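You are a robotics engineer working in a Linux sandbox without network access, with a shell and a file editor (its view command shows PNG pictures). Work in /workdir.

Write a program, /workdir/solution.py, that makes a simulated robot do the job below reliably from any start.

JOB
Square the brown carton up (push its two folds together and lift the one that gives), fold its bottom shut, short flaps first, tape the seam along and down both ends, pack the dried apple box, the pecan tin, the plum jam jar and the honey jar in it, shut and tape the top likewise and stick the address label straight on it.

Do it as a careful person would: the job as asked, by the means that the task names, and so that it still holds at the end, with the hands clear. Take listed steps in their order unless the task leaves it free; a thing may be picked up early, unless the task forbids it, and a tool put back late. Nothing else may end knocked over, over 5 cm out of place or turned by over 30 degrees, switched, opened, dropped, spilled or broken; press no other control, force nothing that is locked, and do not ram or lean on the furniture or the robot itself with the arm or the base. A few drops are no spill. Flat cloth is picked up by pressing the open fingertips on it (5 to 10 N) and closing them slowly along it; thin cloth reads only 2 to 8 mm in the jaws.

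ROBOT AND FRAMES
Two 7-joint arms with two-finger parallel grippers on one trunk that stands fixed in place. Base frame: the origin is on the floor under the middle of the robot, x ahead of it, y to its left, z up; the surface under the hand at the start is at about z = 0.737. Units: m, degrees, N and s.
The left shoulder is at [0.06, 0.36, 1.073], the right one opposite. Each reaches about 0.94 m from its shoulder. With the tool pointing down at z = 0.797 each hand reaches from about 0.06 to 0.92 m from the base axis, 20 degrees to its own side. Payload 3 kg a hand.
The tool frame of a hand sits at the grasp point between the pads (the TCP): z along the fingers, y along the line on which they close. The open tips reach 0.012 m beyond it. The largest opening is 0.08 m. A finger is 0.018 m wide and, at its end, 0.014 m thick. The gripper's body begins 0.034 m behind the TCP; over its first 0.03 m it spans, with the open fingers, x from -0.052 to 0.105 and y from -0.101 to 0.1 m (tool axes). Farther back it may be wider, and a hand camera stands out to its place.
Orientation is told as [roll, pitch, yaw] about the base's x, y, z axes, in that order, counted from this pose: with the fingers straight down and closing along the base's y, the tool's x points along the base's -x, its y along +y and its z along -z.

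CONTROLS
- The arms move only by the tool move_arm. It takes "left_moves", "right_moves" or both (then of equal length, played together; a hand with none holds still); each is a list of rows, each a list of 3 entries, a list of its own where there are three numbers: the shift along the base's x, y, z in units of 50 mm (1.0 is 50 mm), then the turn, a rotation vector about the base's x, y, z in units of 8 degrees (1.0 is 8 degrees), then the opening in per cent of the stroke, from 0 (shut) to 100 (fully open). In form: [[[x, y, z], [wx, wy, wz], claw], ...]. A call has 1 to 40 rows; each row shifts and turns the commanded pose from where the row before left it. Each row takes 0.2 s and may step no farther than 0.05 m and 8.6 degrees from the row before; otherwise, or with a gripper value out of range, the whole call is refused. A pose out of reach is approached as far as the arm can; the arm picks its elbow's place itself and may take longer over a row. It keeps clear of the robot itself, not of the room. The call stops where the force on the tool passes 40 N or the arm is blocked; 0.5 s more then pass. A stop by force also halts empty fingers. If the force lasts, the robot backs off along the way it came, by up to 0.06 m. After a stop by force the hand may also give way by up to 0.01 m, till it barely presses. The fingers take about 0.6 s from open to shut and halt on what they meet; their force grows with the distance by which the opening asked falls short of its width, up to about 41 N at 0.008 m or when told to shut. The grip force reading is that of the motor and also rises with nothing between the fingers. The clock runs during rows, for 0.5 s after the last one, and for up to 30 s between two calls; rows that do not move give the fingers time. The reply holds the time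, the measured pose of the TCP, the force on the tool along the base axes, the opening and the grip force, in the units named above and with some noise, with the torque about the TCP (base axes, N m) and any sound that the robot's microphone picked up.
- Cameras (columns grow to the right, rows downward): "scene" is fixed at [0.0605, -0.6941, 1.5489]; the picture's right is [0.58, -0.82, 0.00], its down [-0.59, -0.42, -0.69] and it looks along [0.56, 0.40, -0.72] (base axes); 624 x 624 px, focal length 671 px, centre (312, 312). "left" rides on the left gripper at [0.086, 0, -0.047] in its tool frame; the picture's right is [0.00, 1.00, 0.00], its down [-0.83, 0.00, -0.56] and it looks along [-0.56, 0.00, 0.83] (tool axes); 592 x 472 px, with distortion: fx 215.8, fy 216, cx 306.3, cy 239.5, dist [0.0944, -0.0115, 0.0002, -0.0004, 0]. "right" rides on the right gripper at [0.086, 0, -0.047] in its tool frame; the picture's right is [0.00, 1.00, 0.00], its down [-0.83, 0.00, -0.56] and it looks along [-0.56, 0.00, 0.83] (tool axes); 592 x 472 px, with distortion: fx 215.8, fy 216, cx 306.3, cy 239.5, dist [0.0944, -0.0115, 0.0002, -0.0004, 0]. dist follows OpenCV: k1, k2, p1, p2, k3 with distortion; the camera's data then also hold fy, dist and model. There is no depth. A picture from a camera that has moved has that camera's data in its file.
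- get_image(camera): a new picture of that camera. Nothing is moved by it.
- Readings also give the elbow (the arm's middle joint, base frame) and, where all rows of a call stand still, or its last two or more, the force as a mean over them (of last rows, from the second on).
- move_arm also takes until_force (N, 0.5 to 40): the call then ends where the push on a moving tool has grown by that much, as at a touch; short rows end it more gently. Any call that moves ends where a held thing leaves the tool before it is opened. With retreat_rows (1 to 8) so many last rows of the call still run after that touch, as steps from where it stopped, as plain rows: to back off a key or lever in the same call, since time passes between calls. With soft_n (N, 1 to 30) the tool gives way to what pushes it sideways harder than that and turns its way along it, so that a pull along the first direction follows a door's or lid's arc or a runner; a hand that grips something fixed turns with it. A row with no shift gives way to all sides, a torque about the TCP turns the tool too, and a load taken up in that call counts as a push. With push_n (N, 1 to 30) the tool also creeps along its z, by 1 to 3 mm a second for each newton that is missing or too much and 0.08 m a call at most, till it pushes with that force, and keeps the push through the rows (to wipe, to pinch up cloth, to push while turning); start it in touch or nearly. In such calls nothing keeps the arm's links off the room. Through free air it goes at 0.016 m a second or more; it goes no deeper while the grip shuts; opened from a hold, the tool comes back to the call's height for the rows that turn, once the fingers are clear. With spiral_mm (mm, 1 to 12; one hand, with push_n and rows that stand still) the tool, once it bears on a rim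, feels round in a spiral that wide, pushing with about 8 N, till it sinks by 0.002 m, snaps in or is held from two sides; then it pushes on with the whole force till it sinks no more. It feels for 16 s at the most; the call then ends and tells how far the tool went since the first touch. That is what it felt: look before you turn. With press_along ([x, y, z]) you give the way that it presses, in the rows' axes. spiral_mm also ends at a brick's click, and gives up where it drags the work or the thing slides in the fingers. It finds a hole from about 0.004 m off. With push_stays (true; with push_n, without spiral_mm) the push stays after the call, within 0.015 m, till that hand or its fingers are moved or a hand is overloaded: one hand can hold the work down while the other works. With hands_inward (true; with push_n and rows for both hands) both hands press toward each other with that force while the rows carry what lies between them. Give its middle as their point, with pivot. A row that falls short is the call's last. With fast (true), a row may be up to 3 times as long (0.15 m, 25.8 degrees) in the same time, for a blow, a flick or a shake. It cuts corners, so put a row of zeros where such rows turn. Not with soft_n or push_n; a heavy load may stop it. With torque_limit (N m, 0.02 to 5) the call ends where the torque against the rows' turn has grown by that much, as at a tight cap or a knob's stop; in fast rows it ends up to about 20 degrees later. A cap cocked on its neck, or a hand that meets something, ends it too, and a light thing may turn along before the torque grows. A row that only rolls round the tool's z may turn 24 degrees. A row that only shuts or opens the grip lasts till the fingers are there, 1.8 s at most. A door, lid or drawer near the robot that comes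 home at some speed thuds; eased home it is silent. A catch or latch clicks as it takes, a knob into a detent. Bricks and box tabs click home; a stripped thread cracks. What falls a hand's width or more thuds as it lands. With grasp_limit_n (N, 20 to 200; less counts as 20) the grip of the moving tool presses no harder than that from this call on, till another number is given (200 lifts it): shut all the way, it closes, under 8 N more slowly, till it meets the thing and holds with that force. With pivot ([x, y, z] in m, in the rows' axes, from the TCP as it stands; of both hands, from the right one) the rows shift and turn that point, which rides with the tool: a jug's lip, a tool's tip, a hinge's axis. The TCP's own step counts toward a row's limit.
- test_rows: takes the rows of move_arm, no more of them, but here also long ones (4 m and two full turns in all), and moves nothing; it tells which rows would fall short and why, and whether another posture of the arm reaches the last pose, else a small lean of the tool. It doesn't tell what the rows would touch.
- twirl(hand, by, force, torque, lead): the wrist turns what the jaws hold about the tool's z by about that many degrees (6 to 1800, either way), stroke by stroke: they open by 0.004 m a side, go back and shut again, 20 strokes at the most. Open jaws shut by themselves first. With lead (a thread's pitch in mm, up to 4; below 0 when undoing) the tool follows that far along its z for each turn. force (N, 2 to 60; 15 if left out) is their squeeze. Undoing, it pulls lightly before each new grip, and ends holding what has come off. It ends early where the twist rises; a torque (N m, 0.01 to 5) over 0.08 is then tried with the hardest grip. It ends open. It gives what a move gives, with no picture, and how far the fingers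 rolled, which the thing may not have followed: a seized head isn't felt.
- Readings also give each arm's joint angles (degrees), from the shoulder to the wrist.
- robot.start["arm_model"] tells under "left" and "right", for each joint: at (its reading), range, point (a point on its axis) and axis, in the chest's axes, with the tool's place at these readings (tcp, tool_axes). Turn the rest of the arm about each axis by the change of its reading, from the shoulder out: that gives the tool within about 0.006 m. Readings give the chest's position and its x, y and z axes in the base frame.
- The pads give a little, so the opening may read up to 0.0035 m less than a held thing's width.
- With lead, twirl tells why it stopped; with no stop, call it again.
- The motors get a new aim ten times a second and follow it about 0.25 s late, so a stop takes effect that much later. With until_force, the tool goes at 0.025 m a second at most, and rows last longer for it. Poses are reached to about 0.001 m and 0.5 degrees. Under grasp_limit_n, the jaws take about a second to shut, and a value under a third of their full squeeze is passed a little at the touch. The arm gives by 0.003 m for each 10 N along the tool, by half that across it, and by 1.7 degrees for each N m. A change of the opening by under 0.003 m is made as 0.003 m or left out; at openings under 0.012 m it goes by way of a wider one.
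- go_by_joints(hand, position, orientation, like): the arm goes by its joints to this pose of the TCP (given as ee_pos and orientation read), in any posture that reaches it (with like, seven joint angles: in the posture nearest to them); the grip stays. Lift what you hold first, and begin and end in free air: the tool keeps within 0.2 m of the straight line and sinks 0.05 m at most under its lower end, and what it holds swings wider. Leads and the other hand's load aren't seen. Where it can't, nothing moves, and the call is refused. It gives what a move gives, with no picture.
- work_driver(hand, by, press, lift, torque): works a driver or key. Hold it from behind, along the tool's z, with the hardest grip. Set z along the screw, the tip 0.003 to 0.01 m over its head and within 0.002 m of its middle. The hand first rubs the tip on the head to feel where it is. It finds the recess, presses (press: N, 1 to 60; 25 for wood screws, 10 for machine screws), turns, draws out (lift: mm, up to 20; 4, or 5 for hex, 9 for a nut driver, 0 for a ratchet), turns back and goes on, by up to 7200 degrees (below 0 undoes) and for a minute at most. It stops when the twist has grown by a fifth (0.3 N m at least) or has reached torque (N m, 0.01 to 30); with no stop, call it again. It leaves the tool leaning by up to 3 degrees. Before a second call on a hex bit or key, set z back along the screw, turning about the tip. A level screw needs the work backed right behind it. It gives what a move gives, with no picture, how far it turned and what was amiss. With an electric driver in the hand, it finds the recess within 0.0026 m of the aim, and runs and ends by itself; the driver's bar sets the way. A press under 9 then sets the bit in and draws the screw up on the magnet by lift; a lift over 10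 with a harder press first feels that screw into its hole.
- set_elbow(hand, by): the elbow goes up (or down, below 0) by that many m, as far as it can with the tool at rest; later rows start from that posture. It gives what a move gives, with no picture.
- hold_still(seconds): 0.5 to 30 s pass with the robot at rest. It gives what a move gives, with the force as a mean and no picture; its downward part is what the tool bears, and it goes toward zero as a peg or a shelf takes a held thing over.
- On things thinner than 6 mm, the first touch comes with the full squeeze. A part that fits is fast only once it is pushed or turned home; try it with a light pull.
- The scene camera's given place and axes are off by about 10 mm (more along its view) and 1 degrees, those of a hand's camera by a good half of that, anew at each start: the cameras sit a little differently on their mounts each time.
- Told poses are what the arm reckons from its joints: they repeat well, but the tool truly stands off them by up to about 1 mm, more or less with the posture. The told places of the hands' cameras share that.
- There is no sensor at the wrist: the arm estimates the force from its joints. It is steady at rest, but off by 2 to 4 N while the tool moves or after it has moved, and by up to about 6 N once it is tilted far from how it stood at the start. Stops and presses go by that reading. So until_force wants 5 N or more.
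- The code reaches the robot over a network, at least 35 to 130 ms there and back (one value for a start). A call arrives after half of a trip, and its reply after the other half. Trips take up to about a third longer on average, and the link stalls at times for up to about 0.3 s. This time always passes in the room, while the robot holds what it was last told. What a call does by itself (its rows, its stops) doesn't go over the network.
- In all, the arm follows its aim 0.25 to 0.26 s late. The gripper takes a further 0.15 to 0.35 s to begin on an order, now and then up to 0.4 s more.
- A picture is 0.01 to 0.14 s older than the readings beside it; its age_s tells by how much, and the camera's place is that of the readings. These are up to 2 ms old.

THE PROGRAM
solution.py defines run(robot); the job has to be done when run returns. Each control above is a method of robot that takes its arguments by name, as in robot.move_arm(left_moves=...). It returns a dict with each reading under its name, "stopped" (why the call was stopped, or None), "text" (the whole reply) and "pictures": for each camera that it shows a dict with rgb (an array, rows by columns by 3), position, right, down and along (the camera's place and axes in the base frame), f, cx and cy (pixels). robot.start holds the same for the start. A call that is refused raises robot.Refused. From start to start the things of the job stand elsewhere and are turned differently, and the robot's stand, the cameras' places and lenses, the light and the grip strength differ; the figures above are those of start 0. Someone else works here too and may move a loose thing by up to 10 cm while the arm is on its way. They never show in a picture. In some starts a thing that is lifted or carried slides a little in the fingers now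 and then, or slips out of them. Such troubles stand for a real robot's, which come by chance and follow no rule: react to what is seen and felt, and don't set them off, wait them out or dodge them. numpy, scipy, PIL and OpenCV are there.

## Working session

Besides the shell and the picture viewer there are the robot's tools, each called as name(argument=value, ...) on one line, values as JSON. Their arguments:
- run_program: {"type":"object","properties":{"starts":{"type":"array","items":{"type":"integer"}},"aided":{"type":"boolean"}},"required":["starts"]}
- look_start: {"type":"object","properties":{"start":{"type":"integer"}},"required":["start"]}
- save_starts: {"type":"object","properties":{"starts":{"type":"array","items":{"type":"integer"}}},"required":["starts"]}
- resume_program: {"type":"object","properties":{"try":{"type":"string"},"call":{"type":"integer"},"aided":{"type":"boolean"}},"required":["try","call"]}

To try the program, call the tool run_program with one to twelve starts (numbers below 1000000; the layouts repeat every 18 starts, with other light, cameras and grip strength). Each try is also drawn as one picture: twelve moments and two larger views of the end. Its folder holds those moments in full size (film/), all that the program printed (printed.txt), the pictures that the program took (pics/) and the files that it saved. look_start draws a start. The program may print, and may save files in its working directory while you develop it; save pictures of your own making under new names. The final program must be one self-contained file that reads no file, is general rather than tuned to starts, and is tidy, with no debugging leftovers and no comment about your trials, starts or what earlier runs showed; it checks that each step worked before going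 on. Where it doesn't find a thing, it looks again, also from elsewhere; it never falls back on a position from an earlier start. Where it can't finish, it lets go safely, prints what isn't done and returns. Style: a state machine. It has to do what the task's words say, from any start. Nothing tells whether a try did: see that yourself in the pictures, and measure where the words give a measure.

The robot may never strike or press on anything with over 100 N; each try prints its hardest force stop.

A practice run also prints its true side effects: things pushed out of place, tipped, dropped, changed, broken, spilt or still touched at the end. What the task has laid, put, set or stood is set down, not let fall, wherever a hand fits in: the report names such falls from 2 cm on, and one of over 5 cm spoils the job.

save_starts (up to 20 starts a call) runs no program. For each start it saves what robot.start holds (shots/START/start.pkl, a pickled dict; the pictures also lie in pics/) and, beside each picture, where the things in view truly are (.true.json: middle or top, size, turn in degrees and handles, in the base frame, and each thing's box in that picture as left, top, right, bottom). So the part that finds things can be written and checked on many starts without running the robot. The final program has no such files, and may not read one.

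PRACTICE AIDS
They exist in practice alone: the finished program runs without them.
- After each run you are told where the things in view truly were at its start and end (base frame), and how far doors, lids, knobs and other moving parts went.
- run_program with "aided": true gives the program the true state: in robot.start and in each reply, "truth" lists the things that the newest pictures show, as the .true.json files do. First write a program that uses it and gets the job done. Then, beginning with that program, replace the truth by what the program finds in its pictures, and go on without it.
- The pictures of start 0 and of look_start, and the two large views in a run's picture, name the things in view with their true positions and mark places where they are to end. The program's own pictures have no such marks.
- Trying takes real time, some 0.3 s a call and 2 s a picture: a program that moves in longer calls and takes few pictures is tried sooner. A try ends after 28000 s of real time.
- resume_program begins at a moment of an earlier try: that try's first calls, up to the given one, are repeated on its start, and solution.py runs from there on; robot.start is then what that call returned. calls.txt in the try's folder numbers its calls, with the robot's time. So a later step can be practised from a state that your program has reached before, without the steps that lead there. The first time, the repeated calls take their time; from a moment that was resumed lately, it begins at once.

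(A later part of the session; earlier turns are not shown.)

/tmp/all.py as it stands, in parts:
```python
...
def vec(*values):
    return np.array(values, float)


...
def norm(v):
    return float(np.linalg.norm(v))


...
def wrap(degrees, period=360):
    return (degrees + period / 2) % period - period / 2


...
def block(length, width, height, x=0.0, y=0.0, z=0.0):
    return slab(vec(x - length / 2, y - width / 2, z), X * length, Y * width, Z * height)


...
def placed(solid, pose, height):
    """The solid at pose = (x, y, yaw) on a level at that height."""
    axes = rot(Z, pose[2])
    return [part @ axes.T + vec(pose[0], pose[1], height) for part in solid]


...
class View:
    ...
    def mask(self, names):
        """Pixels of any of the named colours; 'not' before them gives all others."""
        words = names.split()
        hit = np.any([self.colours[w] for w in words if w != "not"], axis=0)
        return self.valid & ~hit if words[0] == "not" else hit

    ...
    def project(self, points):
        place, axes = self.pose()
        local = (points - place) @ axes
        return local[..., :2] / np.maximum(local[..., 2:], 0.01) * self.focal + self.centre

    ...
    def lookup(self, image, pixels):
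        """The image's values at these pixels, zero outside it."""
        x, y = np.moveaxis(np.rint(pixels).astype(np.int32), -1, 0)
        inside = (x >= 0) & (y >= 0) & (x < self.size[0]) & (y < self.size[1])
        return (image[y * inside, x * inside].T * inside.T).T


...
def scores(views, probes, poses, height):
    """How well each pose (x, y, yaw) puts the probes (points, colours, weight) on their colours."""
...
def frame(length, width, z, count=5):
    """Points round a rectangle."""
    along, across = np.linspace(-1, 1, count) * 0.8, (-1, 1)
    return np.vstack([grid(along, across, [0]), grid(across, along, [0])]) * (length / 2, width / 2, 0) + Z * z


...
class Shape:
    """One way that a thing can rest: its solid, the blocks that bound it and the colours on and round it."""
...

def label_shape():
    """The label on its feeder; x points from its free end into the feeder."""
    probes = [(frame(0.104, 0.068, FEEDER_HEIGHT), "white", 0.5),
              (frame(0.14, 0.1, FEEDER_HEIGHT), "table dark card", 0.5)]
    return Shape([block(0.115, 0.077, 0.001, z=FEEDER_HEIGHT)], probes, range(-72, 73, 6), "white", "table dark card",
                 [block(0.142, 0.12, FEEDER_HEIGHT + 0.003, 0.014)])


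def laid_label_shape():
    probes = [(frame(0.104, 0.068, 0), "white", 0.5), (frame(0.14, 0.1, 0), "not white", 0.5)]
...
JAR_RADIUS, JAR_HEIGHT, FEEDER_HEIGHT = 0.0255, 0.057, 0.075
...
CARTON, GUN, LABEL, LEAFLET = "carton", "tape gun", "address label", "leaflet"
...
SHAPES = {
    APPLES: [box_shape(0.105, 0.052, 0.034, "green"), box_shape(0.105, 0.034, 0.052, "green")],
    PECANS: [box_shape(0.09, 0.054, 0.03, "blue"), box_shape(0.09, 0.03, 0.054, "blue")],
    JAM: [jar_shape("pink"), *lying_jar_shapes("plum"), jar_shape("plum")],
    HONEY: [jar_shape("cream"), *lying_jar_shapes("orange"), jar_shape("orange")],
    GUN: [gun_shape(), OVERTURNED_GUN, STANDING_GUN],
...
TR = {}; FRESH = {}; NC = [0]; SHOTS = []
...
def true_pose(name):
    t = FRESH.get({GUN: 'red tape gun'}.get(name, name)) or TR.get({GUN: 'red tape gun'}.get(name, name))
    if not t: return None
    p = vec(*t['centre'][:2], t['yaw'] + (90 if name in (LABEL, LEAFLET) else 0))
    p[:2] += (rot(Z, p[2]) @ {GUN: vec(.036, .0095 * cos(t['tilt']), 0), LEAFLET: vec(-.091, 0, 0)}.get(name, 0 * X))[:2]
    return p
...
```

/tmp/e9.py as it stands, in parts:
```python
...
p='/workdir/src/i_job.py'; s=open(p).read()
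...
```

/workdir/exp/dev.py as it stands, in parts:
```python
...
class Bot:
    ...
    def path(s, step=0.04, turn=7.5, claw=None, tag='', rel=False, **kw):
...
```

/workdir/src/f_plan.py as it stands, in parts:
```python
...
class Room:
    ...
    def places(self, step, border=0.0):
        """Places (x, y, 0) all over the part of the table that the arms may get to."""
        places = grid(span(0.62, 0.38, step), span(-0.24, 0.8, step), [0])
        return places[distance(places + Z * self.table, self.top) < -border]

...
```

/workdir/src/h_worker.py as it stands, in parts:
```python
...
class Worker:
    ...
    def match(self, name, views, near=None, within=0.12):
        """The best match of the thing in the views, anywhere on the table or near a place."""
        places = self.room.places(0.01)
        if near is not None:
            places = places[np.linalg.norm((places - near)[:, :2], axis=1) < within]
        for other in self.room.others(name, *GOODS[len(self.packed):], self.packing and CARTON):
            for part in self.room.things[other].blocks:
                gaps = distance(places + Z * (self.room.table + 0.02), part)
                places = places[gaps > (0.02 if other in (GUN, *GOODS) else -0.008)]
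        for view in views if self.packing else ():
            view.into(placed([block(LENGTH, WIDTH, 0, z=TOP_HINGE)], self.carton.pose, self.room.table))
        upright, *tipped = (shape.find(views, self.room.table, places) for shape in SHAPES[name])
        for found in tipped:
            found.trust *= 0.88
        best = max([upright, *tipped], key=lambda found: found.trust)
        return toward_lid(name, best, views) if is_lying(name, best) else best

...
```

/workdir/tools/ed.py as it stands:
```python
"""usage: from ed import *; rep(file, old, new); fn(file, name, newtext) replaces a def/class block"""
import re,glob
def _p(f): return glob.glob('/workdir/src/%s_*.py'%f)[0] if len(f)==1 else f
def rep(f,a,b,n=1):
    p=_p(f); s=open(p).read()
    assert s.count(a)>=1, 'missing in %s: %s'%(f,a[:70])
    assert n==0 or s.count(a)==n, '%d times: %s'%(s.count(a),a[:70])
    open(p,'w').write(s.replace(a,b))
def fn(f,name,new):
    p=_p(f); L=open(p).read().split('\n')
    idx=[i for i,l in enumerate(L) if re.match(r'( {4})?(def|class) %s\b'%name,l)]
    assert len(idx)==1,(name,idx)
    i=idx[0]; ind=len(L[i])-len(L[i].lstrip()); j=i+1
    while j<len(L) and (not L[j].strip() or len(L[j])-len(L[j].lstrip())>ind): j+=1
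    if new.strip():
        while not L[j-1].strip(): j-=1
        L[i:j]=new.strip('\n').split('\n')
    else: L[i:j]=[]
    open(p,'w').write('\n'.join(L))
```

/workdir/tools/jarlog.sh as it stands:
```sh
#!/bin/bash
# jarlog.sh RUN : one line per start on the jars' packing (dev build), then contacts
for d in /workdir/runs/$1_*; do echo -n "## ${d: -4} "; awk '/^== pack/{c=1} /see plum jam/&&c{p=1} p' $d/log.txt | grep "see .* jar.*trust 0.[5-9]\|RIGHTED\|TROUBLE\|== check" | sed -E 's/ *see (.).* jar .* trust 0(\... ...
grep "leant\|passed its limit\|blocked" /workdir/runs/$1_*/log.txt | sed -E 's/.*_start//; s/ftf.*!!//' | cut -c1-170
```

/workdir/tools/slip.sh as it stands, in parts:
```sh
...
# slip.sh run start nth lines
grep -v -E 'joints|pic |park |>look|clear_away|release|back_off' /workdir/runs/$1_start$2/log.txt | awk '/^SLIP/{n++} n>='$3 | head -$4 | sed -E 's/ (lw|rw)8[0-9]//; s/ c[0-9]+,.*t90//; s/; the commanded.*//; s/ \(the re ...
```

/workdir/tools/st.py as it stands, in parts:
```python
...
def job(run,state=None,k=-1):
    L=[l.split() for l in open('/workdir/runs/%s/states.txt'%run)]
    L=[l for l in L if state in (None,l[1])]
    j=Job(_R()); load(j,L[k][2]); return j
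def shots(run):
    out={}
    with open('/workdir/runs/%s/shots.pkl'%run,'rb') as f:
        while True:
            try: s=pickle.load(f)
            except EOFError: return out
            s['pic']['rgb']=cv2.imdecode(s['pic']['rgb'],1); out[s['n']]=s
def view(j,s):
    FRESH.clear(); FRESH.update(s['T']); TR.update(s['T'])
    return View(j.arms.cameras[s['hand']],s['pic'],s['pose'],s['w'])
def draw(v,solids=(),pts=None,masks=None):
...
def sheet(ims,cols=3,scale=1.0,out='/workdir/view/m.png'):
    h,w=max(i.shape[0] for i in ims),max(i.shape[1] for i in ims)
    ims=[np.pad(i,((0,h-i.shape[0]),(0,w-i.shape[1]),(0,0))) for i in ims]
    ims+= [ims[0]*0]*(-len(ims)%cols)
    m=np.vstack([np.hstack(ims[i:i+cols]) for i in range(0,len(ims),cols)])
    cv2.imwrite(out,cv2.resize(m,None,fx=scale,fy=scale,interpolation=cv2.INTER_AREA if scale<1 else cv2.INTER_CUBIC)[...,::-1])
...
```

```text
truly, at the end (base frame, m): brown carton middle [0.56, -0.299, 0.792], turned -173.0 degrees; dried apple box middle [0.457, -0.248, 0.764], turned 99.0 degrees; brown carton inside top [0.549, -0.213, 0.747], turned -173.0 degrees; pecan tin middle [0.641, -0.224, 0.762], turned 99.0 degrees; plum jam jar middle [0.538, -0.174, 0.772], turned 29.0 degrees; honey jar middle [0.549, -0.243, 0.772], turned 127.0 degrees; address label middle [0.597, 0.122, 0.815], turned -79.0 degrees; brown carton front top flap middle [0.564, -0.331, 0.871], turned to -48.9 degrees (shut 90.0, open 0.0); brown carton back top flap middle [0.532, -0.127, 0.886], turned to 0.0 degrees (shut 90.0, open 0.0); brown carton right top flap middle [0.425, -0.229, 0.882], turned to -0.1 degrees (shut 90.0, open 0.0); brown carton left top flap middle [0.667, -0.197, 0.882], turned to -0.6 degrees (shut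 90.0, open 0.0); brown carton back wall middle [0.532, -0.127, 0.792], turned to 92.2 degrees (shut 90.0, open 0.0); brown carton right wall middle [0.425, -0.229, 0.792], turned to 87.8 degrees (shut 90.0, open 0.0); brown carton left wall middle [0.667, -0.197, 0.792], turned to 87.8 degrees (shut 90.0, open 0.0); brown carton front bottom flap middle [0.555, -0.256, 0.741], turned to 90.2 degrees (shut 90.0, open 0.0); brown carton back bottom flap middle [0.537, -0.17, 0.741], turned to 90.2 degrees (shut 90.0, open 0.0)
truly, parts that move: brown carton back top flap turns from 90 (shut) to 0 (open) degrees: 0 at the start, -5.8 to 0.8 on the way, 0 at the end; brown carton front top flap turns from 90 (shut) to 0 (open) degrees: 0 at the start, -85.2 to 1.1 on the way, -48.9 at the end; brown carton left top flap turns from 90 (shut) to 0 (open) degrees: 0 at the start, -0.6 to 0 on the way, -0.6 at the end; brown carton back wall turns from 90 (shut) to 0 (open) degrees: 178 at the start, 45 to 178 on the way, 92.2 at the end; brown carton left wall turns from 90 (shut) to 0 (open) degrees: 2 at the start, 2 to 135 on the way, 87.8 at the end; brown carton right top flap turns from 90 (shut) to 0 (open) degrees: -0 at the start, -0.1 to -0 on the way, -0.1 at the end; brown carton right wall turns from 90 (shut) to 0 (open) degrees: 2 at the start, 2 to 135 on the way, 87.8 at the end; brown carton back bottom flap turns from 90 (shut) to 0 (open) degrees: 0 at the start, 0 to 90.3 on the way, 90.2 at the end
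Trying to pack the goods: stopped in row 4 (right hand): the held thing left the tool; the commanded pose is now the measured one

start 1213: the program ran to its end; ended at 1008 s after 462 calls; force stops 0; side effects: none; picture: runs/095_start1213/film.png
truly, at the start (base frame, m): brown carton middle [0.65, -0.17, 0.736], turned -122.0 degrees; dried apple box middle [0.461, 0.055, 0.752], turned -97.0 degrees; brown carton inside top [0.612, -0.146, 0.823], turned -122.0 degrees; pecan tin middle [0.513, 0.206, 0.75], turned 119.0 degrees; plum jam jar middle [0.414, 0.244, 0.763], turned 98.0 degrees; honey jar middle [0.452, -0.094, 0.763], turned -88.0 degrees; address label middle [0.697, 0.105, 0.81], turned -69.0 degrees; brown carton back wall middle [0.561, -0.314, 0.746], turned to 178.0 degrees (shut 90.0, open 0.0); brown carton back bottom flap middle [0.481, -0.265, 0.746], turned to 0.0 degrees (shut 90.0, open 0.0); brown carton right wall middle [0.542, -0.344, 0.739], turned to 2.0 degrees (shut 90.0, open 0.0); brown carton back top flap middle [0.641, -0.364, 0.746], turned to 0.0 degrees (shut 90.0, open 0.0); brown carton right bottom flap middle [0.466, -0.297, 0.739], turned to -0.0 degrees (shut 90.0, open 0.0); brown carton right top flap middle [0.619, -0.391, 0.739], turned to -0.0 degrees (shut 90.0, open 0.0); brown carton left wall middle [0.669, -0.14, 0.743], turned to 2.0 degrees (shut 90.0, open 0.0); brown carton front bottom flap middle [0.571, -0.12, 0.736], turned to 0.0 degrees (shut 90.0, open 0.0); brown carton front top flap middle [0.73, -0.219, 0.736], turned to 0.0 degrees (shut 90.0, open 0.0)
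truly, at the end (base frame, m): brown carton middle [0.569, -0.344, 0.787], turned -174.0 degrees; dried apple box middle [0.467, -0.288, 0.759], turned 98.0 degrees; brown carton inside top [0.56, -0.258, 0.742], turned -174.0 degrees; pecan tin middle [0.652, -0.268, 0.757], turned -82.0 degrees; plum jam jar middle [0.553, -0.22, 0.767], turned -120.0 degrees; honey jar middle [0.56, -0.285, 0.767], turned 12.0 degrees; address label middle [0.697, 0.105, 0.81], turned -69.0 degrees; brown carton front top flap middle [0.573, -0.377, 0.866], turned to -49.4 degrees (shut 90.0, open 0.0); brown carton back top flap middle [0.545, -0.172, 0.881], turned to -0.0 degrees (shut 90.0, open 0.0); brown carton left top flap middle [0.679, -0.245, 0.877], turned to -1.1 degrees (shut 90.0, open 0.0); brown carton right top flap middle [0.436, -0.271, 0.877], turned to -0.2 degrees (shut 90.0, open 0.0); brown carton back wall middle [0.545, -0.172, 0.787], turned to 92.1 degrees (shut 90.0, open 0.0); brown carton left wall middle [0.678, -0.245, 0.787], turned to 87.9 degrees (shut 90.0, open 0.0); brown carton right wall middle [0.436, -0.271, 0.787], turned to 87.9 degrees (shut 90.0, open 0.0); brown carton front bottom flap middle [0.565, -0.301, 0.737], turned to 90.2 degrees (shut 90.0, open 0.0); brown carton back bottom flap middle [0.549, -0.215, 0.737], turned to 90.2 degrees (shut 90.0, open 0.0)
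truly, parts that move: brown carton back wall turns from 90 (shut) to 0 (open) degrees: 178 at the start, 45 to 178 on the way, 92.1 at the end; brown carton back bottom flap turns from 90 (shut) to 0 (open) degrees: 0 at the start, 0 to 90.3 on the way, 90.2 at the end; brown carton right wall turns from 90 (shut) to 0 (open) degrees: 2 at the start, 2 to 135 on the way, 87.9 at the end; brown carton back top flap turns from 90 (shut) to 0 (open) degrees: 0 at the start, -5.6 to 0.8 on the way, -0 at the end; brown carton right bottom flap turns from 90 (shut) to 0 (open) degrees: -0 at the start, -0 to 144.4 on the way, 89.9 at the end; brown carton right top flap turns from 90 (shut) to 0 (open) degrees: -0 at the start, -0.2 to -0 on the way, -0.2 at the end; brown carton left wall turns from 90 (shut) to 0 (open) degrees: 2 at the start, 2 to 135 on the way, 87.9 at the end; brown carton front bottom flap turns from 90 (shut) to 0 (open) degrees: 0 at the start, 0 to 90.3 on the way, 90.2 at the end
Trying to tape the bottom: stopped in row 19 (right hand): the held thing left the tool; the commanded pose is now the measured one

start 1214: the program ran to its end; ended at 1160 s after 577 calls; force stops 12, the hardest at 78 N; side effects: none; picture: runs/095_start1214/film.png
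truly, at the start (base frame, m): brown carton middle [0.581, -0.105, 0.749], turned -85.0 degrees; dried apple box middle [0.516, 0.069, 0.764], turned -172.0 degrees; brown carton inside top [0.536, -0.11, 0.836], turned -85.0 degrees; pecan tin middle [0.562, 0.171, 0.762], turned -90.0 degrees; plum jam jar middle [0.567, 0.27, 0.776], turned -176.0 degrees; honey jar middle [0.41, 0.239, 0.776], turned 2.0 degrees; address label middle [0.645, 0.167, 0.822], turned -85.0 degrees; brown carton back wall middle [0.597, -0.274, 0.759], turned to 178.0 degrees (shut 90.0, open 0.0); brown carton back top flap middle [0.69, -0.266, 0.759], turned to 0.0 degrees (shut 90.0, open 0.0); brown carton right wall middle [0.6, -0.31, 0.752], turned to 2.0 degrees (shut 90.0, open 0.0); brown carton left wall middle [0.578, -0.07, 0.756], turned to 2.0 degrees (shut 90.0, open 0.0); brown carton front top flap middle [0.674, -0.096, 0.749], turned to 0.0 degrees (shut 90.0, open 0.0); brown carton back bottom flap middle [0.504, -0.283, 0.759], turned to 0.0 degrees (shut 90.0, open 0.0); brown carton right top flap middle [0.69, -0.301, 0.752], turned to -0.0 degrees (shut 90.0, open 0.0); brown carton left top flap middle [0.667, -0.062, 0.756], turned to 0.0 degrees (shut 90.0, open 0.0); label feeder middle [0.671, 0.169, 0.785], turned -85.0 degrees
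truly, at the end (base frame, m): brown carton middle [0.559, -0.138, 0.8], turned -161.0 degrees; dried apple box middle [0.717, 0.204, 0.764], turned -80.0 degrees; pecan tin middle [0.562, 0.171, 0.762], turned -90.0 degrees; plum jam jar middle [0.567, 0.271, 0.776], turned -176.0 degrees; address label middle [0.771, 0.297, 0.822], turned -98.0 degrees; label feeder middle [0.797, 0.293, 0.785], turned -98.0 degrees; brown carton left top flap middle [0.644, -0.018, 0.89], turned to -0.1 degrees (shut 90.0, open 0.0); brown carton left wall middle [0.643, -0.018, 0.8], turned to 87.7 degrees (shut 90.0, open 0.0); brown carton back top flap middle [0.497, 0.024, 0.893], turned to 0.0 degrees (shut 90.0, open 0.0); brown carton back wall middle [0.497, 0.024, 0.8], turned to 92.3 degrees (shut 90.0, open 0.0); brown carton back bottom flap middle [0.511, -0.017, 0.749], turned to 90.2 degrees (shut 90.0, open 0.0); brown carton front bottom flap middle [0.545, -0.097, 0.749], turned to 90.2 degrees (shut 90.0, open 0.0); brown carton front top flap middle [0.569, -0.169, 0.878], turned to -49.2 degrees (shut 90.0, open 0.0); brown carton right wall middle [0.412, -0.095, 0.8], turned to 87.7 degrees (shut 90.0, open 0.0); red tape gun middle [0.629, -0.521, 0.776], turned 15.0 degrees; leaflet middle [0.957, -0.17, 0.88], turned -85.0 degrees
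truly, parts that move: brown carton back wall turns from 90 (shut) to 0 (open) degrees: 178 at the start, 45 to 178 on the way, 92.3 at the end; brown carton back top flap turns from 90 (shut) to 0 (open) degrees: 0 at the start, -5.2 to 1.3 on the way, 0 at the end; brown carton right wall turns from 90 (shut) to 0 (open) degrees: 2 at the start, 2 to 135 on the way, 87.7 at the end; brown carton left wall turns from 90 (shut) to 0 (open) degrees: 2 at the start, 2 to 135 on the way, 87.7 at the end; brown carton front top flap turns from 90 (shut) to 0 (open) degrees: 0 at the start, -85.4 to 1.2 on the way, -49.2 at the end; brown carton back bottom flap turns from 90 (shut) to 0 (open) degrees: 0 at the start, 0 to 90.3 on the way, 90.2 at the end; brown carton right top flap turns from 90 (shut) to 0 (open) degrees: -0 at the start, -0 to -0 on the way, -0 at the end; brown carton left top flap turns from 90 (shut) to 0 (open) degrees: 0 at the start, -0.1 to 0 on the way, -0.1 at the end
Trying to pack the goods: the fingers do not get round the dried apple box
Trying to pack the goods: the fingers do not get round the dried apple box
Trying to pack the goods: the fingers do not get round the dried apple box
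Trying to pack the goods: the fingers do not get round the dried apple box
Trying to pack the goods: the fingers do not get round the dried apple box
Trying to pack the goods: the fingers do not get round the dried apple box
Trying to pack the goods: the fingers do not get round the dried apple box
Trying to pack the goods: the fingers do not get round the dried apple box

start 1215: the program ran to its end; ended at 1013 s after 460 calls; force stops 0; side effects: none; picture: runs/095_start1215/film.png
truly, at the start (base frame, m): brown carton middle [0.593, -0.285, 0.739], turned -94.0 degrees; dried apple box middle [0.54, 0.137, 0.755], turned -176.0 degrees; brown carton inside top [0.548, -0.282, 0.826], turned -94.0 degrees; pecan tin middle [0.601, 0.01, 0.753], turned 22.0 degrees; plum jam jar middle [0.474, -0.06, 0.766], turned -155.0 degrees; honey jar middle [0.611, -0.112, 0.766], turned -3.0 degrees; address label middle [0.721, 0.023, 0.813], turned -77.0 degrees; brown carton front bottom flap middle [0.499, -0.279, 0.739], turned to 0.0 degrees (shut 90.0, open 0.0); brown carton left bottom flap middle [0.505, -0.244, 0.746], turned to 0.0 degrees (shut 90.0, open 0.0); brown carton back bottom flap middle [0.487, -0.448, 0.749], turned to 0.0 degrees (shut 90.0, open 0.0); brown carton right bottom flap middle [0.488, -0.484, 0.742], turned to -0.0 degrees (shut 90.0, open 0.0); brown carton left wall middle [0.595, -0.25, 0.746], turned to 2.0 degrees (shut 90.0, open 0.0); brown carton back wall middle [0.581, -0.455, 0.749], turned to 178.0 degrees (shut 90.0, open 0.0); label feeder middle [0.746, 0.028, 0.775], turned -77.0 degrees; brown carton right wall middle [0.578, -0.49, 0.742], turned to 2.0 degrees (shut 90.0, open 0.0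); brown carton left top flap middle [0.685, -0.257, 0.746], turned to 0.0 degrees (shut 90.0, open 0.0)
truly, at the end (base frame, m): brown carton middle [0.564, -0.291, 0.79], turned -169.0 degrees; dried apple box middle [0.458, -0.247, 0.762], turned 102.0 degrees; brown carton inside top [0.548, -0.206, 0.745], turned -169.0 degrees; pecan tin middle [0.641, -0.211, 0.76], turned 103.0 degrees; plum jam jar middle [0.534, -0.165, 0.77], turned -150.0 degrees; honey jar middle [0.549, -0.234, 0.77], turned -36.0 degrees; address label middle [0.721, 0.023, 0.813], turned -77.0 degrees; brown carton front top flap middle [0.57, -0.323, 0.869], turned to -49.6 degrees (shut 90.0, open 0.0); brown carton back top flap middle [0.525, -0.122, 0.884], turned to -0.0 degrees (shut 90.0, open 0.0); brown carton right top flap middle [0.425, -0.23, 0.88], turned to -0.0 degrees (shut 90.0, open 0.0); brown carton left top flap middle [0.664, -0.183, 0.88], turned to -0.0 degrees (shut 90.0, open 0.0); brown carton back wall middle [0.525, -0.122, 0.79], turned to 92.3 degrees (shut 90.0, open 0.0); brown carton right wall middle [0.425, -0.229, 0.79], turned to 87.7 degrees (shut 90.0, open 0.0); brown carton left wall middle [0.664, -0.183, 0.79], turned to 87.7 degrees (shut 90.0, open 0.0); brown carton front bottom flap middle [0.556, -0.249, 0.739], turned to 90.2 degrees (shut 90.0, open 0.0); brown carton back bottom flap middle [0.533, -0.164, 0.739], turned to 90.2 degrees (shut 90.0, open 0.0)
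truly, parts that move: brown carton front bottom flap turns from 90 (shut) to 0 (open) degrees: 0 at the start, -0.1 to 90.3 on the way, 90.2 at the end; brown carton left bottom flap turns from 90 (shut) to 0 (open) degrees: 0 at the start, 0 to 146.4 on the way, 89.9 at the end; brown carton back bottom flap turns from 90 (shut) to 0 (open) degrees: 0 at the start, 0 to 90.3 on the way, 90.2 at the end; brown carton right bottom flap turns from 90 (shut) to 0 (open) degrees: -0 at the start, -0 to 146.2 on the way, 89.9 at the end; brown carton left wall turns from 90 (shut) to 0 (open) degrees: 2 at the start, 2 to 135 on the way, 87.7 at the end; brown carton back wall turns from 90 (shut) to 0 (open) degrees: 178 at the start, 45 to 178 on the way, 92.3 at the end; brown carton right wall turns from 90 (shut) to 0 (open) degrees: 2 at the start, 2 to 135 on the way, 87.7 at the end; brown carton left top flap turns from 90 (shut) to 0 (open) degrees: 0 at the start, 0 to 0 on the way, -0 at the end

start 1216: the program ran to its end; ended at 1089 s after 501 calls; force stops 0; side effects: none; picture: runs/095_start1216/film.png
truly, at the start (base frame, m): brown carton middle [0.584, -0.123, 0.732], turned -82.0 degrees; dried apple box middle [0.407, 0.28, 0.747], turned 69.0 degrees; brown carton inside top [0.54, -0.13, 0.819], turned -82.0 degrees; pecan tin middle [0.498, 0.174, 0.745], turned 19.0 degrees; plum jam jar middle [0.558, 0.079, 0.759], turned -99.0 degrees; honey jar middle [0.379, 0.094, 0.759], turned -7.0 degrees; address label middle [0.611, 0.208, 0.805], turned -98.0 degrees; brown carton left bottom flap middle [0.49, -0.102, 0.739], turned to 0.0 degrees (shut 90.0, open 0.0); brown carton front bottom flap middle [0.491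, -0.137, 0.732], turned to 0.0 degrees (shut 90.0, open 0.0); brown carton left wall middle [0.579, -0.088, 0.739], turned to 2.0 degrees (shut 90.0, open 0.0); label feeder middle [0.637, 0.205, 0.768], turned -98.0 degrees; brown carton back bottom flap middle [0.516, -0.305, 0.742], turned to 0.0 degrees (shut 90.0, open 0.0); brown carton back wall middle [0.609, -0.291, 0.742], turned to 178.0 degrees (shut 90.0, open 0.0); brown carton left top flap middle [0.668, -0.075, 0.739], turned to 0.0 degrees (shut 90.0, open 0.0); brown carton front top flap middle [0.677, -0.109, 0.732], turned to 0.0 degrees (shut 90.0, open 0.0); brown carton right bottom flap middle [0.525, -0.339, 0.735], turned to -0.0 degrees (shut 90.0, open 0.0)
truly, at the end (base frame, m): brown carton middle [0.562, -0.286, 0.782], turned -171.0 degrees; dried apple box middle [0.456, -0.238, 0.754], turned -79.0 degrees; brown carton inside top [0.548, -0.2, 0.738], turned -171.0 degrees; pecan tin middle [0.64, -0.206, 0.752], turned 101.0 degrees; plum jam jar middle [0.535, -0.158, 0.762], turned -37.0 degrees; honey jar middle [0.547, -0.228, 0.762], turned -107.0 degrees; address label middle [0.611, 0.208, 0.805], turned -98.0 degrees; brown carton front top flap middle [0.567, -0.318, 0.861], turned to -49.9 degrees (shut 90.0, open 0.0); brown carton back top flap middle [0.528, -0.115, 0.876], turned to 0.1 degrees (shut 90.0, open 0.0); brown carton right top flap middle [0.424, -0.22, 0.872], turned to -0.1 degrees (shut 90.0, open 0.0); brown carton left top flap middle [0.665, -0.181, 0.872], turned to -0.3 degrees (shut 90.0, open 0.0); brown carton back wall middle [0.528, -0.115, 0.782], turned to 92.1 degrees (shut 90.0, open 0.0); brown carton right wall middle [0.424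, -0.22, 0.782], turned to 87.9 degrees (shut 90.0, open 0.0); brown carton left wall middle [0.665, -0.181, 0.782], turned to 87.9 degrees (shut 90.0, open 0.0); brown carton front bottom flap middle [0.555, -0.243, 0.732], turned to 90.2 degrees (shut 90.0, open 0.0); brown carton back bottom flap middle [0.535, -0.158, 0.732], turned to 90.2 degrees (shut 90.0, open 0.0)
truly, parts that move: brown carton left bottom flap turns from 90 (shut) to 0 (open) degrees: 0 at the start, 0 to 147.4 on the way, 89.9 at the end; brown carton front bottom flap turns from 90 (shut) to 0 (open) degrees: 0 at the start, 0 to 90.3 on the way, 90.2 at the end; brown carton left wall turns from 90 (shut) to 0 (open) degrees: 2 at the start, 2 to 135 on the way, 87.9 at the end; brown carton back bottom flap turns from 90 (shut) to 0 (open) degrees: 0 at the start, 0 to 90.3 on the way, 90.2 at the end; brown carton back wall turns from 90 (shut) to 0 (open) degrees: 178 at the start, 45 to 178 on the way, 92.1 at the end; brown carton left top flap turns from 90 (shut) to 0 (open) degrees: 0 at the start, -0.3 to 0 on the way, -0.3 at the end; brown carton front top flap turns from 90 (shut) to 0 (open) degrees: 0 at the start, -86.6 to 1.2 on the way, -49.9 at the end; brown carton right bottom flap turns from 90 (shut) to 0 (open) degrees: -0 at the start, -0 to 144.6 on the way, 89.9 at the end

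start 1217: the program ran to its end; ended at 976 s after 442 calls; force stops 0; side effects: none; picture: runs/095_start1217/film.png
truly, at the start (base frame, m): brown carton middle [0.65, -0.242, 0.733], turned -114.0 degrees; dried apple box middle [0.519, 0.06, 0.749], turned -152.0 degrees; brown carton inside top [0.61, -0.223, 0.82], turned -114.0 degrees; pecan tin middle [0.591, 0.177, 0.747], turned 160.0 degrees; plum jam jar middle [0.589, -0.051, 0.76], turned 137.0 degrees; honey jar middle [0.479, 0.164, 0.76], turned 37.0 degrees; address label middle [0.762, -0.024, 0.807], turned -83.0 degrees; brown carton back bottom flap middle [0.495, -0.358, 0.743], turned to 0.0 degrees (shut 90.0, open 0.0); brown carton right bottom flap middle [0.484, -0.391, 0.736], turned to -0.0 degrees (shut 90.0, open 0.0); brown carton back wall middle [0.58, -0.396, 0.743], turned to 178.0 degrees (shut 90.0, open 0.0); brown carton front bottom flap middle [0.565, -0.203, 0.733], turned to 0.0 degrees (shut 90.0, open 0.0); brown carton left bottom flap middle [0.583, -0.173, 0.74], turned to 0.0 degrees (shut 90.0, open 0.0); brown carton back top flap middle [0.665, -0.435, 0.743], turned to 0.0 degrees (shut 90.0, open 0.0); label feeder middle [0.788, -0.021, 0.769], turned -83.0 degrees; brown carton left wall middle [0.665, -0.21, 0.74], turned to 2.0 degrees (shut 90.0, open 0.0); brown carton front top flap middle [0.736, -0.281, 0.733], turned to 0.0 degrees (shut 90.0, open 0.0)
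truly, at the end (base frame, m): brown carton middle [0.569, -0.362, 0.784], turned -177.0 degrees; dried apple box middle [0.471, -0.303, 0.756], turned 94.0 degrees; brown carton inside top [0.564, -0.276, 0.739], turned -177.0 degrees; pecan tin middle [0.656, -0.293, 0.754], turned 96.0 degrees; plum jam jar middle [0.557, -0.235, 0.764], turned 57.0 degrees; honey jar middle [0.563, -0.306, 0.764], turned 31.0 degrees; address label middle [0.762, -0.024, 0.807], turned -83.0 degrees; brown carton front top flap middle [0.571, -0.395, 0.863], turned to -49.5 degrees (shut 90.0, open 0.0); brown carton back top flap middle [0.552, -0.19, 0.878], turned to -0.1 degrees (shut 90.0, open 0.0); brown carton left top flap middle [0.682, -0.268, 0.874], turned to -0.5 degrees (shut 90.0, open 0.0); brown carton right top flap middle [0.439, -0.284, 0.874], turned to -0.1 degrees (shut 90.0, open 0.0); brown carton back wall middle [0.552, -0.19, 0.784], turned to 92.2 degrees (shut 90.0, open 0.0); brown carton left wall middle [0.682, -0.268, 0.784], turned to 87.8 degrees (shut 90.0, open 0.0); brown carton right wall middle [0.439, -0.283, 0.784], turned to 87.8 degrees (shut 90.0, open 0.0); brown carton front bottom flap middle [0.566, -0.319, 0.733], turned to 90.2 degrees (shut 90.0, open 0.0); brown carton back bottom flap middle [0.555, -0.233, 0.733], turned to 90.2 degrees (shut 90.0, open 0.0)
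truly, parts that move: brown carton back bottom flap turns from 90 (shut) to 0 (open) degrees: 0 at the start, 0 to 90.3 on the way, 90.2 at the end; brown carton right bottom flap turns from 90 (shut) to 0 (open) degrees: -0 at the start, -0 to 145.9 on the way, 89.9 at the end; brown carton back wall turns from 90 (shut) to 0 (open) degrees: 178 at the start, 45 to 178 on the way, 92.2 at the end; brown carton front bottom flap turns from 90 (shut) to 0 (open) degrees: 0 at the start, 0 to 90.3 on the way, 90.2 at the end; brown carton left bottom flap turns from 90 (shut) to 0 (open) degrees: 0 at the start, 0 to 147 on the way, 89.9 at the end; brown carton back top flap turns from 90 (shut) to 0 (open) degrees: 0 at the start, -5.4 to 1.1 on the way, -0.1 at the end; brown carton left wall turns from 90 (shut) to 0 (open) degrees: 2 at the start, 2 to 135 on the way, 87.8 at the end; brown carton front top flap turns from 90 (shut) to 0 (open) degrees: 0 at the start, -86.2 to 1.1 on the way, -49.5 at the end
```

```bash
cd /workdir; grep "^==" runs/095_start1214/log.txt | awk '{printf "%s%s ", $2,$3}'; echo; grep -n "see address\|see dried" runs/095_start1214/log.txt | cut -c1-110 | head -14; echo; awk '/^== pack/{c++} c==1' runs/095_start1214/log.txt | grep -v "see carton\| pic \|>look\|park\|joints" | sed -E 's/ftf-[0-9]+ //; s/c[0-9]+,-[0-9]+,[0-9]+ y-?[0-9]+ t90//' | cut -c1-150 | head -16
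```

```text
survey@0 lay_out@70 lay_out@108 square@117 square@147 stand@150 stand@164 fold_bottom_short@167 turn@176 turn@186 fold_bottom_long@189 tape_bottom@199 tape_bottom@257 flip@267 flip@290 splay@293 pack@311 pack@342 pack@371 pack@401 pack@430 pack@460 pack@489 pack@519 pack@549 
23:   see address label 0.644,0.168,4.483 trust 0.63 shape0 err -1,1 -0.5 
24:   see dried apple box 0.514,0.071,8.533 trust 0.92 shape0 err -2,2 0.5 
40:   see address label 0.643,0.168,4.482 trust 0.62 shape0 err -2,1 -0.5 
46:   see address label 0.846,0.017,8.619 trust 0.55 shape0 err 201,-150 3.6 
49:   see address label 0.643,0.166,5.135 trust 0.50 shape0 err -2,-1 0.1 
53:   see address label 0.700,-0.785,4.937 trust 0.51 shape0 err 55,-952 -0.1 
56:   see address label 0.866,-0.026,37.542 trust 0.58 shape0 err 221,-193 32.5 
62:   see address label 0.869,0.026,5.328 trust 0.69 shape0 err 224,-141 0.3 
63:   see dried apple box 0.514,0.071,8.671 trust 0.91 shape0 err -2,2 0.7 
110:   see dried apple box 0.514,0.069,7.890 trust 0.94 shape0 err -2,-0 -0.1 
127:   see dried apple box 0.514,0.068,7.999 trust 0.94 shape0 err -2,-1 -0.0 
138:   see dried apple box 0.717,0.204,99.787 trust 0.91 shape0 err -0,0 -0.2 
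162:   see dried apple box 0.717,0.204,100.051 trust 0.87 shape0 err -0,0 0.1 
376:   see dried apple box 0.717,0.204,100.068 trust 0.92 shape0 err -0,0 0.1 

== pack @311 t643 real724
   see dried apple box 0.716,0.204,99.766 trust 0.94 shape0 err -1,-0 -0.2 
#316 >hover L 717,203,854 F-0,-0,2 w80 lw87   
   see dried apple box 0.716,0.206,100.355 trust 0.85 shape0 err -1,2 0.4 
#318 >hover L 716,206,832 F-0,1,0 w65 lw87   
#319 take L 716,205,786 F-0,-0,0 w65 e13 lw87  !! stopped in row 20 (left hand): the force on the tool changed by as much as was asked; the commanded 
#320 take L 715,208,852 F-2,0,-2 w65 lw87   
#321 >hover L 716,205,852 F-2,0,-2 w80 lw87   
   see dried apple box 0.716,0.206,100.308 trust 0.83 shape0 err -1,2 0.3 
#323 >hover L 715,206,833 F-2,0,-0 w65 lw87   
#324 take L 716,206,785 F-1,-0,2 w65 e13 lw87  !! stopped in row 20 (left hand): the force on the tool changed by as much as was asked; the commanded 
#325 take L 715,207,852 F-1,-0,-0 w65 lw87   
#326 >hover L 715,206,853 F-2,-0,0 w80 lw87   
   see dried apple box 0.716,0.206,100.355 trust 0.85 shape0 err -1,2 0.4 
#328 >hover L 716,206,833 F-0,1,-1 w65 lw87   
#329 take L 717,205,786 F-3,-1,2 w65 e13 lw87  !! stopped in row 19 (left hand): the force on the tool changed by as much as was asked; the commanded 
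```

```bash
cd /workdir && awk '/^== pack/{c=1} /see plum jam/&&c{p=1} p' runs/095_start1211/log.txt | grep -v "see carton\| pic \|>look\|park\|trust 0.[0-4]" | sed -E 's/ftf-[0-9]+ //' | cut -c1-190 | head -9; tools/jarlog.sh 095 | grep "^##" | grep -v "1211\|1214" | cut -c1-330; tools/jarlog.sh 095 | grep -v "^##\|^1211\|^1214" | head -5
```

```text
   see plum jam jar 0.815,-0.045,172.858 trust 0.86 shape1 err -3,-0 0.0 tilt90
#387 >hover R 784,-40,851 F-0,-0,0 w80 lw87 c574,-198,794 y-168 t90  
   see plum jam jar 0.806,-0.042,172.581 trust 0.59 shape1 err -12,3 0.0 tilt90
   see plum jam jar 0.816,-0.045,172.186 trust 0.84 shape1 err -2,0 0.0 tilt90
#393 >hover R 789,-42,832 F0,1,1 w64 lw87 c574,-198,794 y-168 t90  
#394 take R 805,-39,806 F0,1,2 w64 e33 btf-5 lw87 c566,-192,801 y-171 t92 !! the right forearm leant on something, up to 45 N stopped in row 17 (right hand): the arm was blocked (forearm on 
    joints 19,63,8,63,-22,42,45
#395 take R 784,-40,849 F-1,-0,1 w64 lw87 c550,-179,794 y-175 t90 !! the right forearm leant on something, up to 6 N 
#396 >hover R 784,-40,851 F-0,0,1 w80 lw87 c550,-179,794 y-175 t90  
## 1206 p2.86t90 p2.77t90 R>2 wrong p2.84t90 p1.68t90 R>0 wrong p3.78t170 p3.66t170 R>1  p1.88t90 p1.83t90 R>1  p1.87t90 p1.71t90 R>1  p1.86t90 p1.66t90 p1.86t90 R>0  p0.93 p0.91 CHECK p0.93 h1.84t90 h1.82t90 R>0  h0.93 CHECK h0.85 
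## 1207 p1.87t90 p1.68t90 R>0  p0.93 p0.91 CHECK h1.88t90 h1.71t90 R>0 wrong h3.88t170 h3.80t170 R>1  h1.88t90 h1.73t90 R>0  h0.95 CHECK h0.87 
## 1209 p2.88t90 p2.66t90 T(stopped in row) p2.87t90 p2.65t90 p2.87t90 R>0  p0.85 p0.95 CHECK p0.92 h1.83t90 h1.70t90 R>0  h0.96 CHECK h0.86 
## 1210 p2.84t90 p2.82t90 R>2  p2.85t90 p1.74t90 R>0  p0.95 p0.83 CHECK p3.66 h1.88t90 h1.87t90 R>1 wrong h2.86t90 h2.81t90 R>0 wrong h3.82t180 h3.80t180 R>1  h1.88t90 h1.84t90 R>1  h1.88t90 h1.88t90 R>0  h0.83 CHECK h0.78 
## 1212 p2.82t90 p2.53t90 R>0  p0.91 p0.78 CHECK p0.98 h2.85t90 h2.84t90 R>0  h0.96 T(stopped in row) h0.95 CHECK h0.83 
## 1213 p2.84t90 p2.73t90 R>0  p0.93 p0.94 CHECK p0.88 h1.88t90 h1.85t90 R>1  h1.86t90 h1.67t90 R>0  h0.88 CHECK h0.85 
## 1215 p2.86t90 p2.76t90 R>2  p1.73t90 p1.73t90 R>0  p0.88 p0.92 CHECK p0.57 h2.82t90 h2.79t90 R>0  h0.70 CHECK h0.86 
## 1216 p1.80t90 p2.80t90 R>1 wrong p1.81t90 p1.57t90 p1.81t90 R>0 wrong p3.84t180 p3.66t180 R>1  p1.86t90 p1.81t90 R>1  p1.88t90 p1.67t90 p1.88t90 R>0  p0.93 p0.80 CHECK p0.95 h2.87t90 h1.83t90 R>2  h2.84t90 h2.65t90 h2.84t90 R>0  h0.82 CHECK h0.88 
## 1217 p1.71t90 p1.68t90 R>1  p2.83t90 p2.62t90 p2.83t90 R>0  p0.95 p0.86 CHECK p0.94 h2.86t90 h2.73t90 R>0  h0.97 CHECK h0.87 
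```

```bash
cd /workdir
cat > /tmp/l2.py <<'E'
exec(open('/workdir/tools/st.py').read())
log=lambda *a:0
run='095_start1214'; j=job(run,'lay_out',0); S=shots(run); ims=[]
print({h:(c.table_hue*100,c.gain*100) for h,c in j.arms.cameras.items()})
c=vec(.645,.167,j.room.table+.075); sh=SHAPES[LABEL][0]; p=vec(.645,.167,5)
for n,s in list(S.items())[:11]:
    v=view(j,s); px=v.project(c)
    if not v.lookup(v.valid,px[None])[0] or s['hand']!='left': continue
    lab=np.median(v.lookup(v.rgb,v.project(placed([sh.probes[0][0]],p,j.room.table)[0])),0); tab=np.median(v.rgb[v.mask('table')],0)
    print(n,['%.2f'%scores([v],[pr],p[None],j.room.table)[0] for pr in sh.probes],lab,tab)
    h=int(.15*216/norm(c-v.told_place)); a=draw(v); b=a.copy(); b[v.mask('table')]=(0,90,90); b[v.mask('dark')]=0; b[v.mask('white')]=(255,0,255)
    ims.append(np.vstack([cv2.resize(cv2.getRectSubPix(i,(2*h,2*h),tuple(px)),(160,160)) for i in (a,b)]))
sheet(ims,8)
E
python3 /tmp/l2.py; echo; grep -h "see address label" runs/07[3-9]_*/log.txt runs/08*/log.txt runs/09*/log.txt 2>/dev/null | grep err | awk '{split($9,e,","); ok=(e[1]^2+e[2]^2<400); printf "%s %.1f\n", ok?"true":"false", $6}' | sort | uniq -c | tr '\n' ';'; echo; cat tools/hues.py | head -30
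```

```text
{'left': (array([-40.1,   3.2]), array([ 99.3, 100. , 105.7], dtype=float32)), 'right': (array([-32.,   4.]), array([ 95.1, 100. , 103.3], dtype=float32))}
2 ['0.50', '0.30'] [233.7 243.8 244.7] [ 82.3 126.6 130.3]
14 ['0.39', '0.11'] [194.6 203.1 208.9] [ 94.7 141.9 145.7]
16 ['0.50', '0.41'] [251.9 254.5 263.2] [ 86.1 132.  135.1]
18 ['0.36', '0.29'] [240.9 250.7 254.4] [ 81.5 125.4 128.3]
30 ['0.50', '0.10'] [251.9 255.  266.4] [ 88.6 136.1 139.3]
32 ['0.50', '0.15'] [233.8 246.  245.8] [ 82.5 127.4 131.6]

      1 false 0.5;      2 false 0.6;      1 false 0.7;      1 true 0.5;      2 true 0.6;     23 true 0.8;    153 true 0.9;     66 true 1.0;
"""colour statistics and detection over the saved start pictures"""
import json,sys
exec(open('/workdir/tools/lib.py').read())
from multiprocessing import Pool
def start_views(i):
    st=pickle.load(open(f'/workdir/shots/{i}/start.pkl','rb'))
    class R: start=st; Refused=KeyError
    a=Arms(R()); T={}
    for c in ('scene','left','right'): T.update({t['name']:t for t in json.load(open(f'/workdir/shots/{i}/pics/000_{c}.true.json'))['things']})
    V={}
    for h in HANDS:
        try: V[h]=View(a.cameras[h],st['pictures'][h],a.pose(h),a.opening(h))
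        except Trouble: pass
    return V,T
def tp(T,name):
    t=T.get({GUN:'red tape gun'}.get(name,name))
    if not t: return None
    p=vec(*t['centre'][:2],t['yaw']+(90 if name in (LABEL,LEAFLET) else 0))
    p[:2]+=(rot(Z,p[2])@{GUN:vec(.036,.0095,0),LEAFLET:vec(-.091,0,0)}.get(name,0*X))[:2]
    return p
def one(i):
    V,T=start_views(i); z=T['brown carton']['foot_top_z'][0]; out=[]
    for h,v in V.items():
        sharp=cv2.GaussianBlur(v.rgb,(0,0),.8); soft=cv2.GaussianBlur(v.rgb,(0,0),2.5)
        lev=np.percentile(sharp.mean(2)[v.mask('table card')],70)
        for name,k,tag,im in ((GUN,0,'hub',sharp),(GUN,1,'roll',sharp),(GUN,2,'handle',sharp),(APPLES,0,'green',sharp),(PECANS,0,'blue',sharp),(JAM,0,'pink',soft),(HONEY,0,'cream',soft),(LABEL,0,'white',sharp)):
            p=tp(T,name)
            if p is None: continue
            pts,names,_=SHAPES[name][0].probes[k]
            px=v.project(placed([pts],p,z)[0])
```

View /workdir/view/m.png

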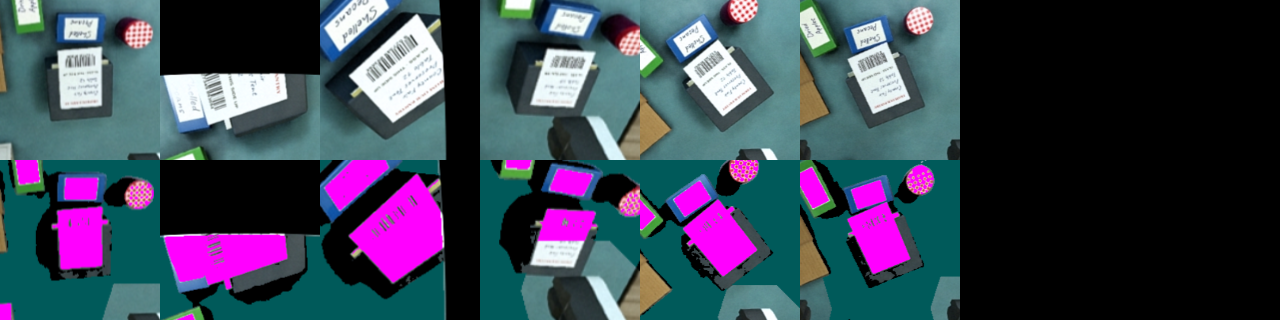

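```bash
cd /workdir && cat > tools/labelcheck.py <<'E'
"""true and best false label trust on the survey views (and label-step views) of dev runs"""
exec(open('/workdir/tools/st.py').read())
import multiprocessing
log=lambda *a:0
def one(run):
    try: j=job(run,'lay_out',0); S=list(shots(run).values())
    except Exception: return None
    TR.clear(); V=[view(j,s) for s in S[:8]]; p=true_pose(LABEL)
    if p is None: return None
    sets=[[V[0],V[5],V[7]]]+[[view(j,s)] for s in S[8:] if s['state']=='survey' and run.endswith('1214')][:7]
    out=[]
    for k,vs in enumerate(sets):
        t=j.match(LABEL,vs,p,.04); keep=j.room.places
        j.room.places=lambda *a:(lambda P:P[np.linalg.norm((P-p)[:,:2],axis=1)>.09])(keep(*a)); f=j.match(LABEL,vs); del j.room.places
        out.append((run,k,t.trust,norm((t.pose-p)[:2]),wrap(t.yaw-p[2]),f.trust))
    return out
runs=[d.split('/')[-1] for d in sorted(glob.glob('/workdir/runs/09[45]_*')+glob.glob('/workdir/runs/08[345]_*')+glob.glob('/workdir/runs/07[39]_*'))]
with multiprocessing.Pool() as pool: R=[x for r in pool.map(one,runs) if r for x in r]
A=np.array([r[2:] for r in R if r[1]==0]); print(len(A),'true min/5%%/median %.2f %.2f %.2f'%tuple(np.percentile(A[:,0],[0,5,50])),'err max %.1f mm %.1f deg'%(1000*A[:,1].max(),np.abs(A[:,2]).max()),'false max/95%% %.2f %.2f'%tuple(np.percentile(A[:,3],[100,95])))
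print('1214:',' '.join('%.2f/%.2f'%(r[2],r[5]) for r in R if r[0].endswith('1214')))
E
export OMP_NUM_THREADS=1; time python3 tools/labelcheck.py
cat > /tmp/e.py <<'E'
import sys; sys.path.insert(0,'/workdir/tools')
from ed import *
fn('d','label_shape','''
def label_shape():
    """The label on its dark grey feeder; x points from its free end into the feeder."""
    around = frame(0.14, 0.1, FEEDER_HEIGHT)
    probes = [(frame(0.104, 0.068, FEEDER_HEIGHT), "white", 0.5),
              (around[around[:, 0] > -0.03], "not paper card", 0.35), (around[around[:, 0] < -0.03], "not paper", 0.15)]
    return Shape([block(0.115, 0.077, 0.001, z=FEEDER_HEIGHT)], probes, range(-72, 73, 6), "white", "not paper",
                 [block(0.142, 0.12, FEEDER_HEIGHT + 0.003, 0.014)])
''')
rep('h','''                places = places[gaps > (0.02 if other in (GUN, *GOODS) else -0.008)]
''','''                places = places[gaps > (0.02 if other in (GUN, *GOODS) or name == LABEL else -0.008)]
''')
E
python3 /tmp/e.py; python3 tools/labelcheck.py
```

```text
66 true min/5%/median 0.63 0.86 0.94 err max 5.2 mm 1.5 deg false max/95% 0.66 0.64
1214: 0.63/0.44 0.51/0.55 0.50/0.48 0.00/0.51 0.18/0.58 0.44/0.69 0.79/0.52 0.47/0.37
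66 true min/5%/median 0.77 0.87 0.96 err max 5.2 mm 2.5 deg false max/95% 0.65 0.64
1214: 0.87/0.64 0.93/0.43 0.90/0.47 0.00/0.62 0.21/0.46 0.86/0.43 0.82/0.47 0.45/0.47
real	0m42.266s
user	1m17.245s
sys	0m2.723s
```

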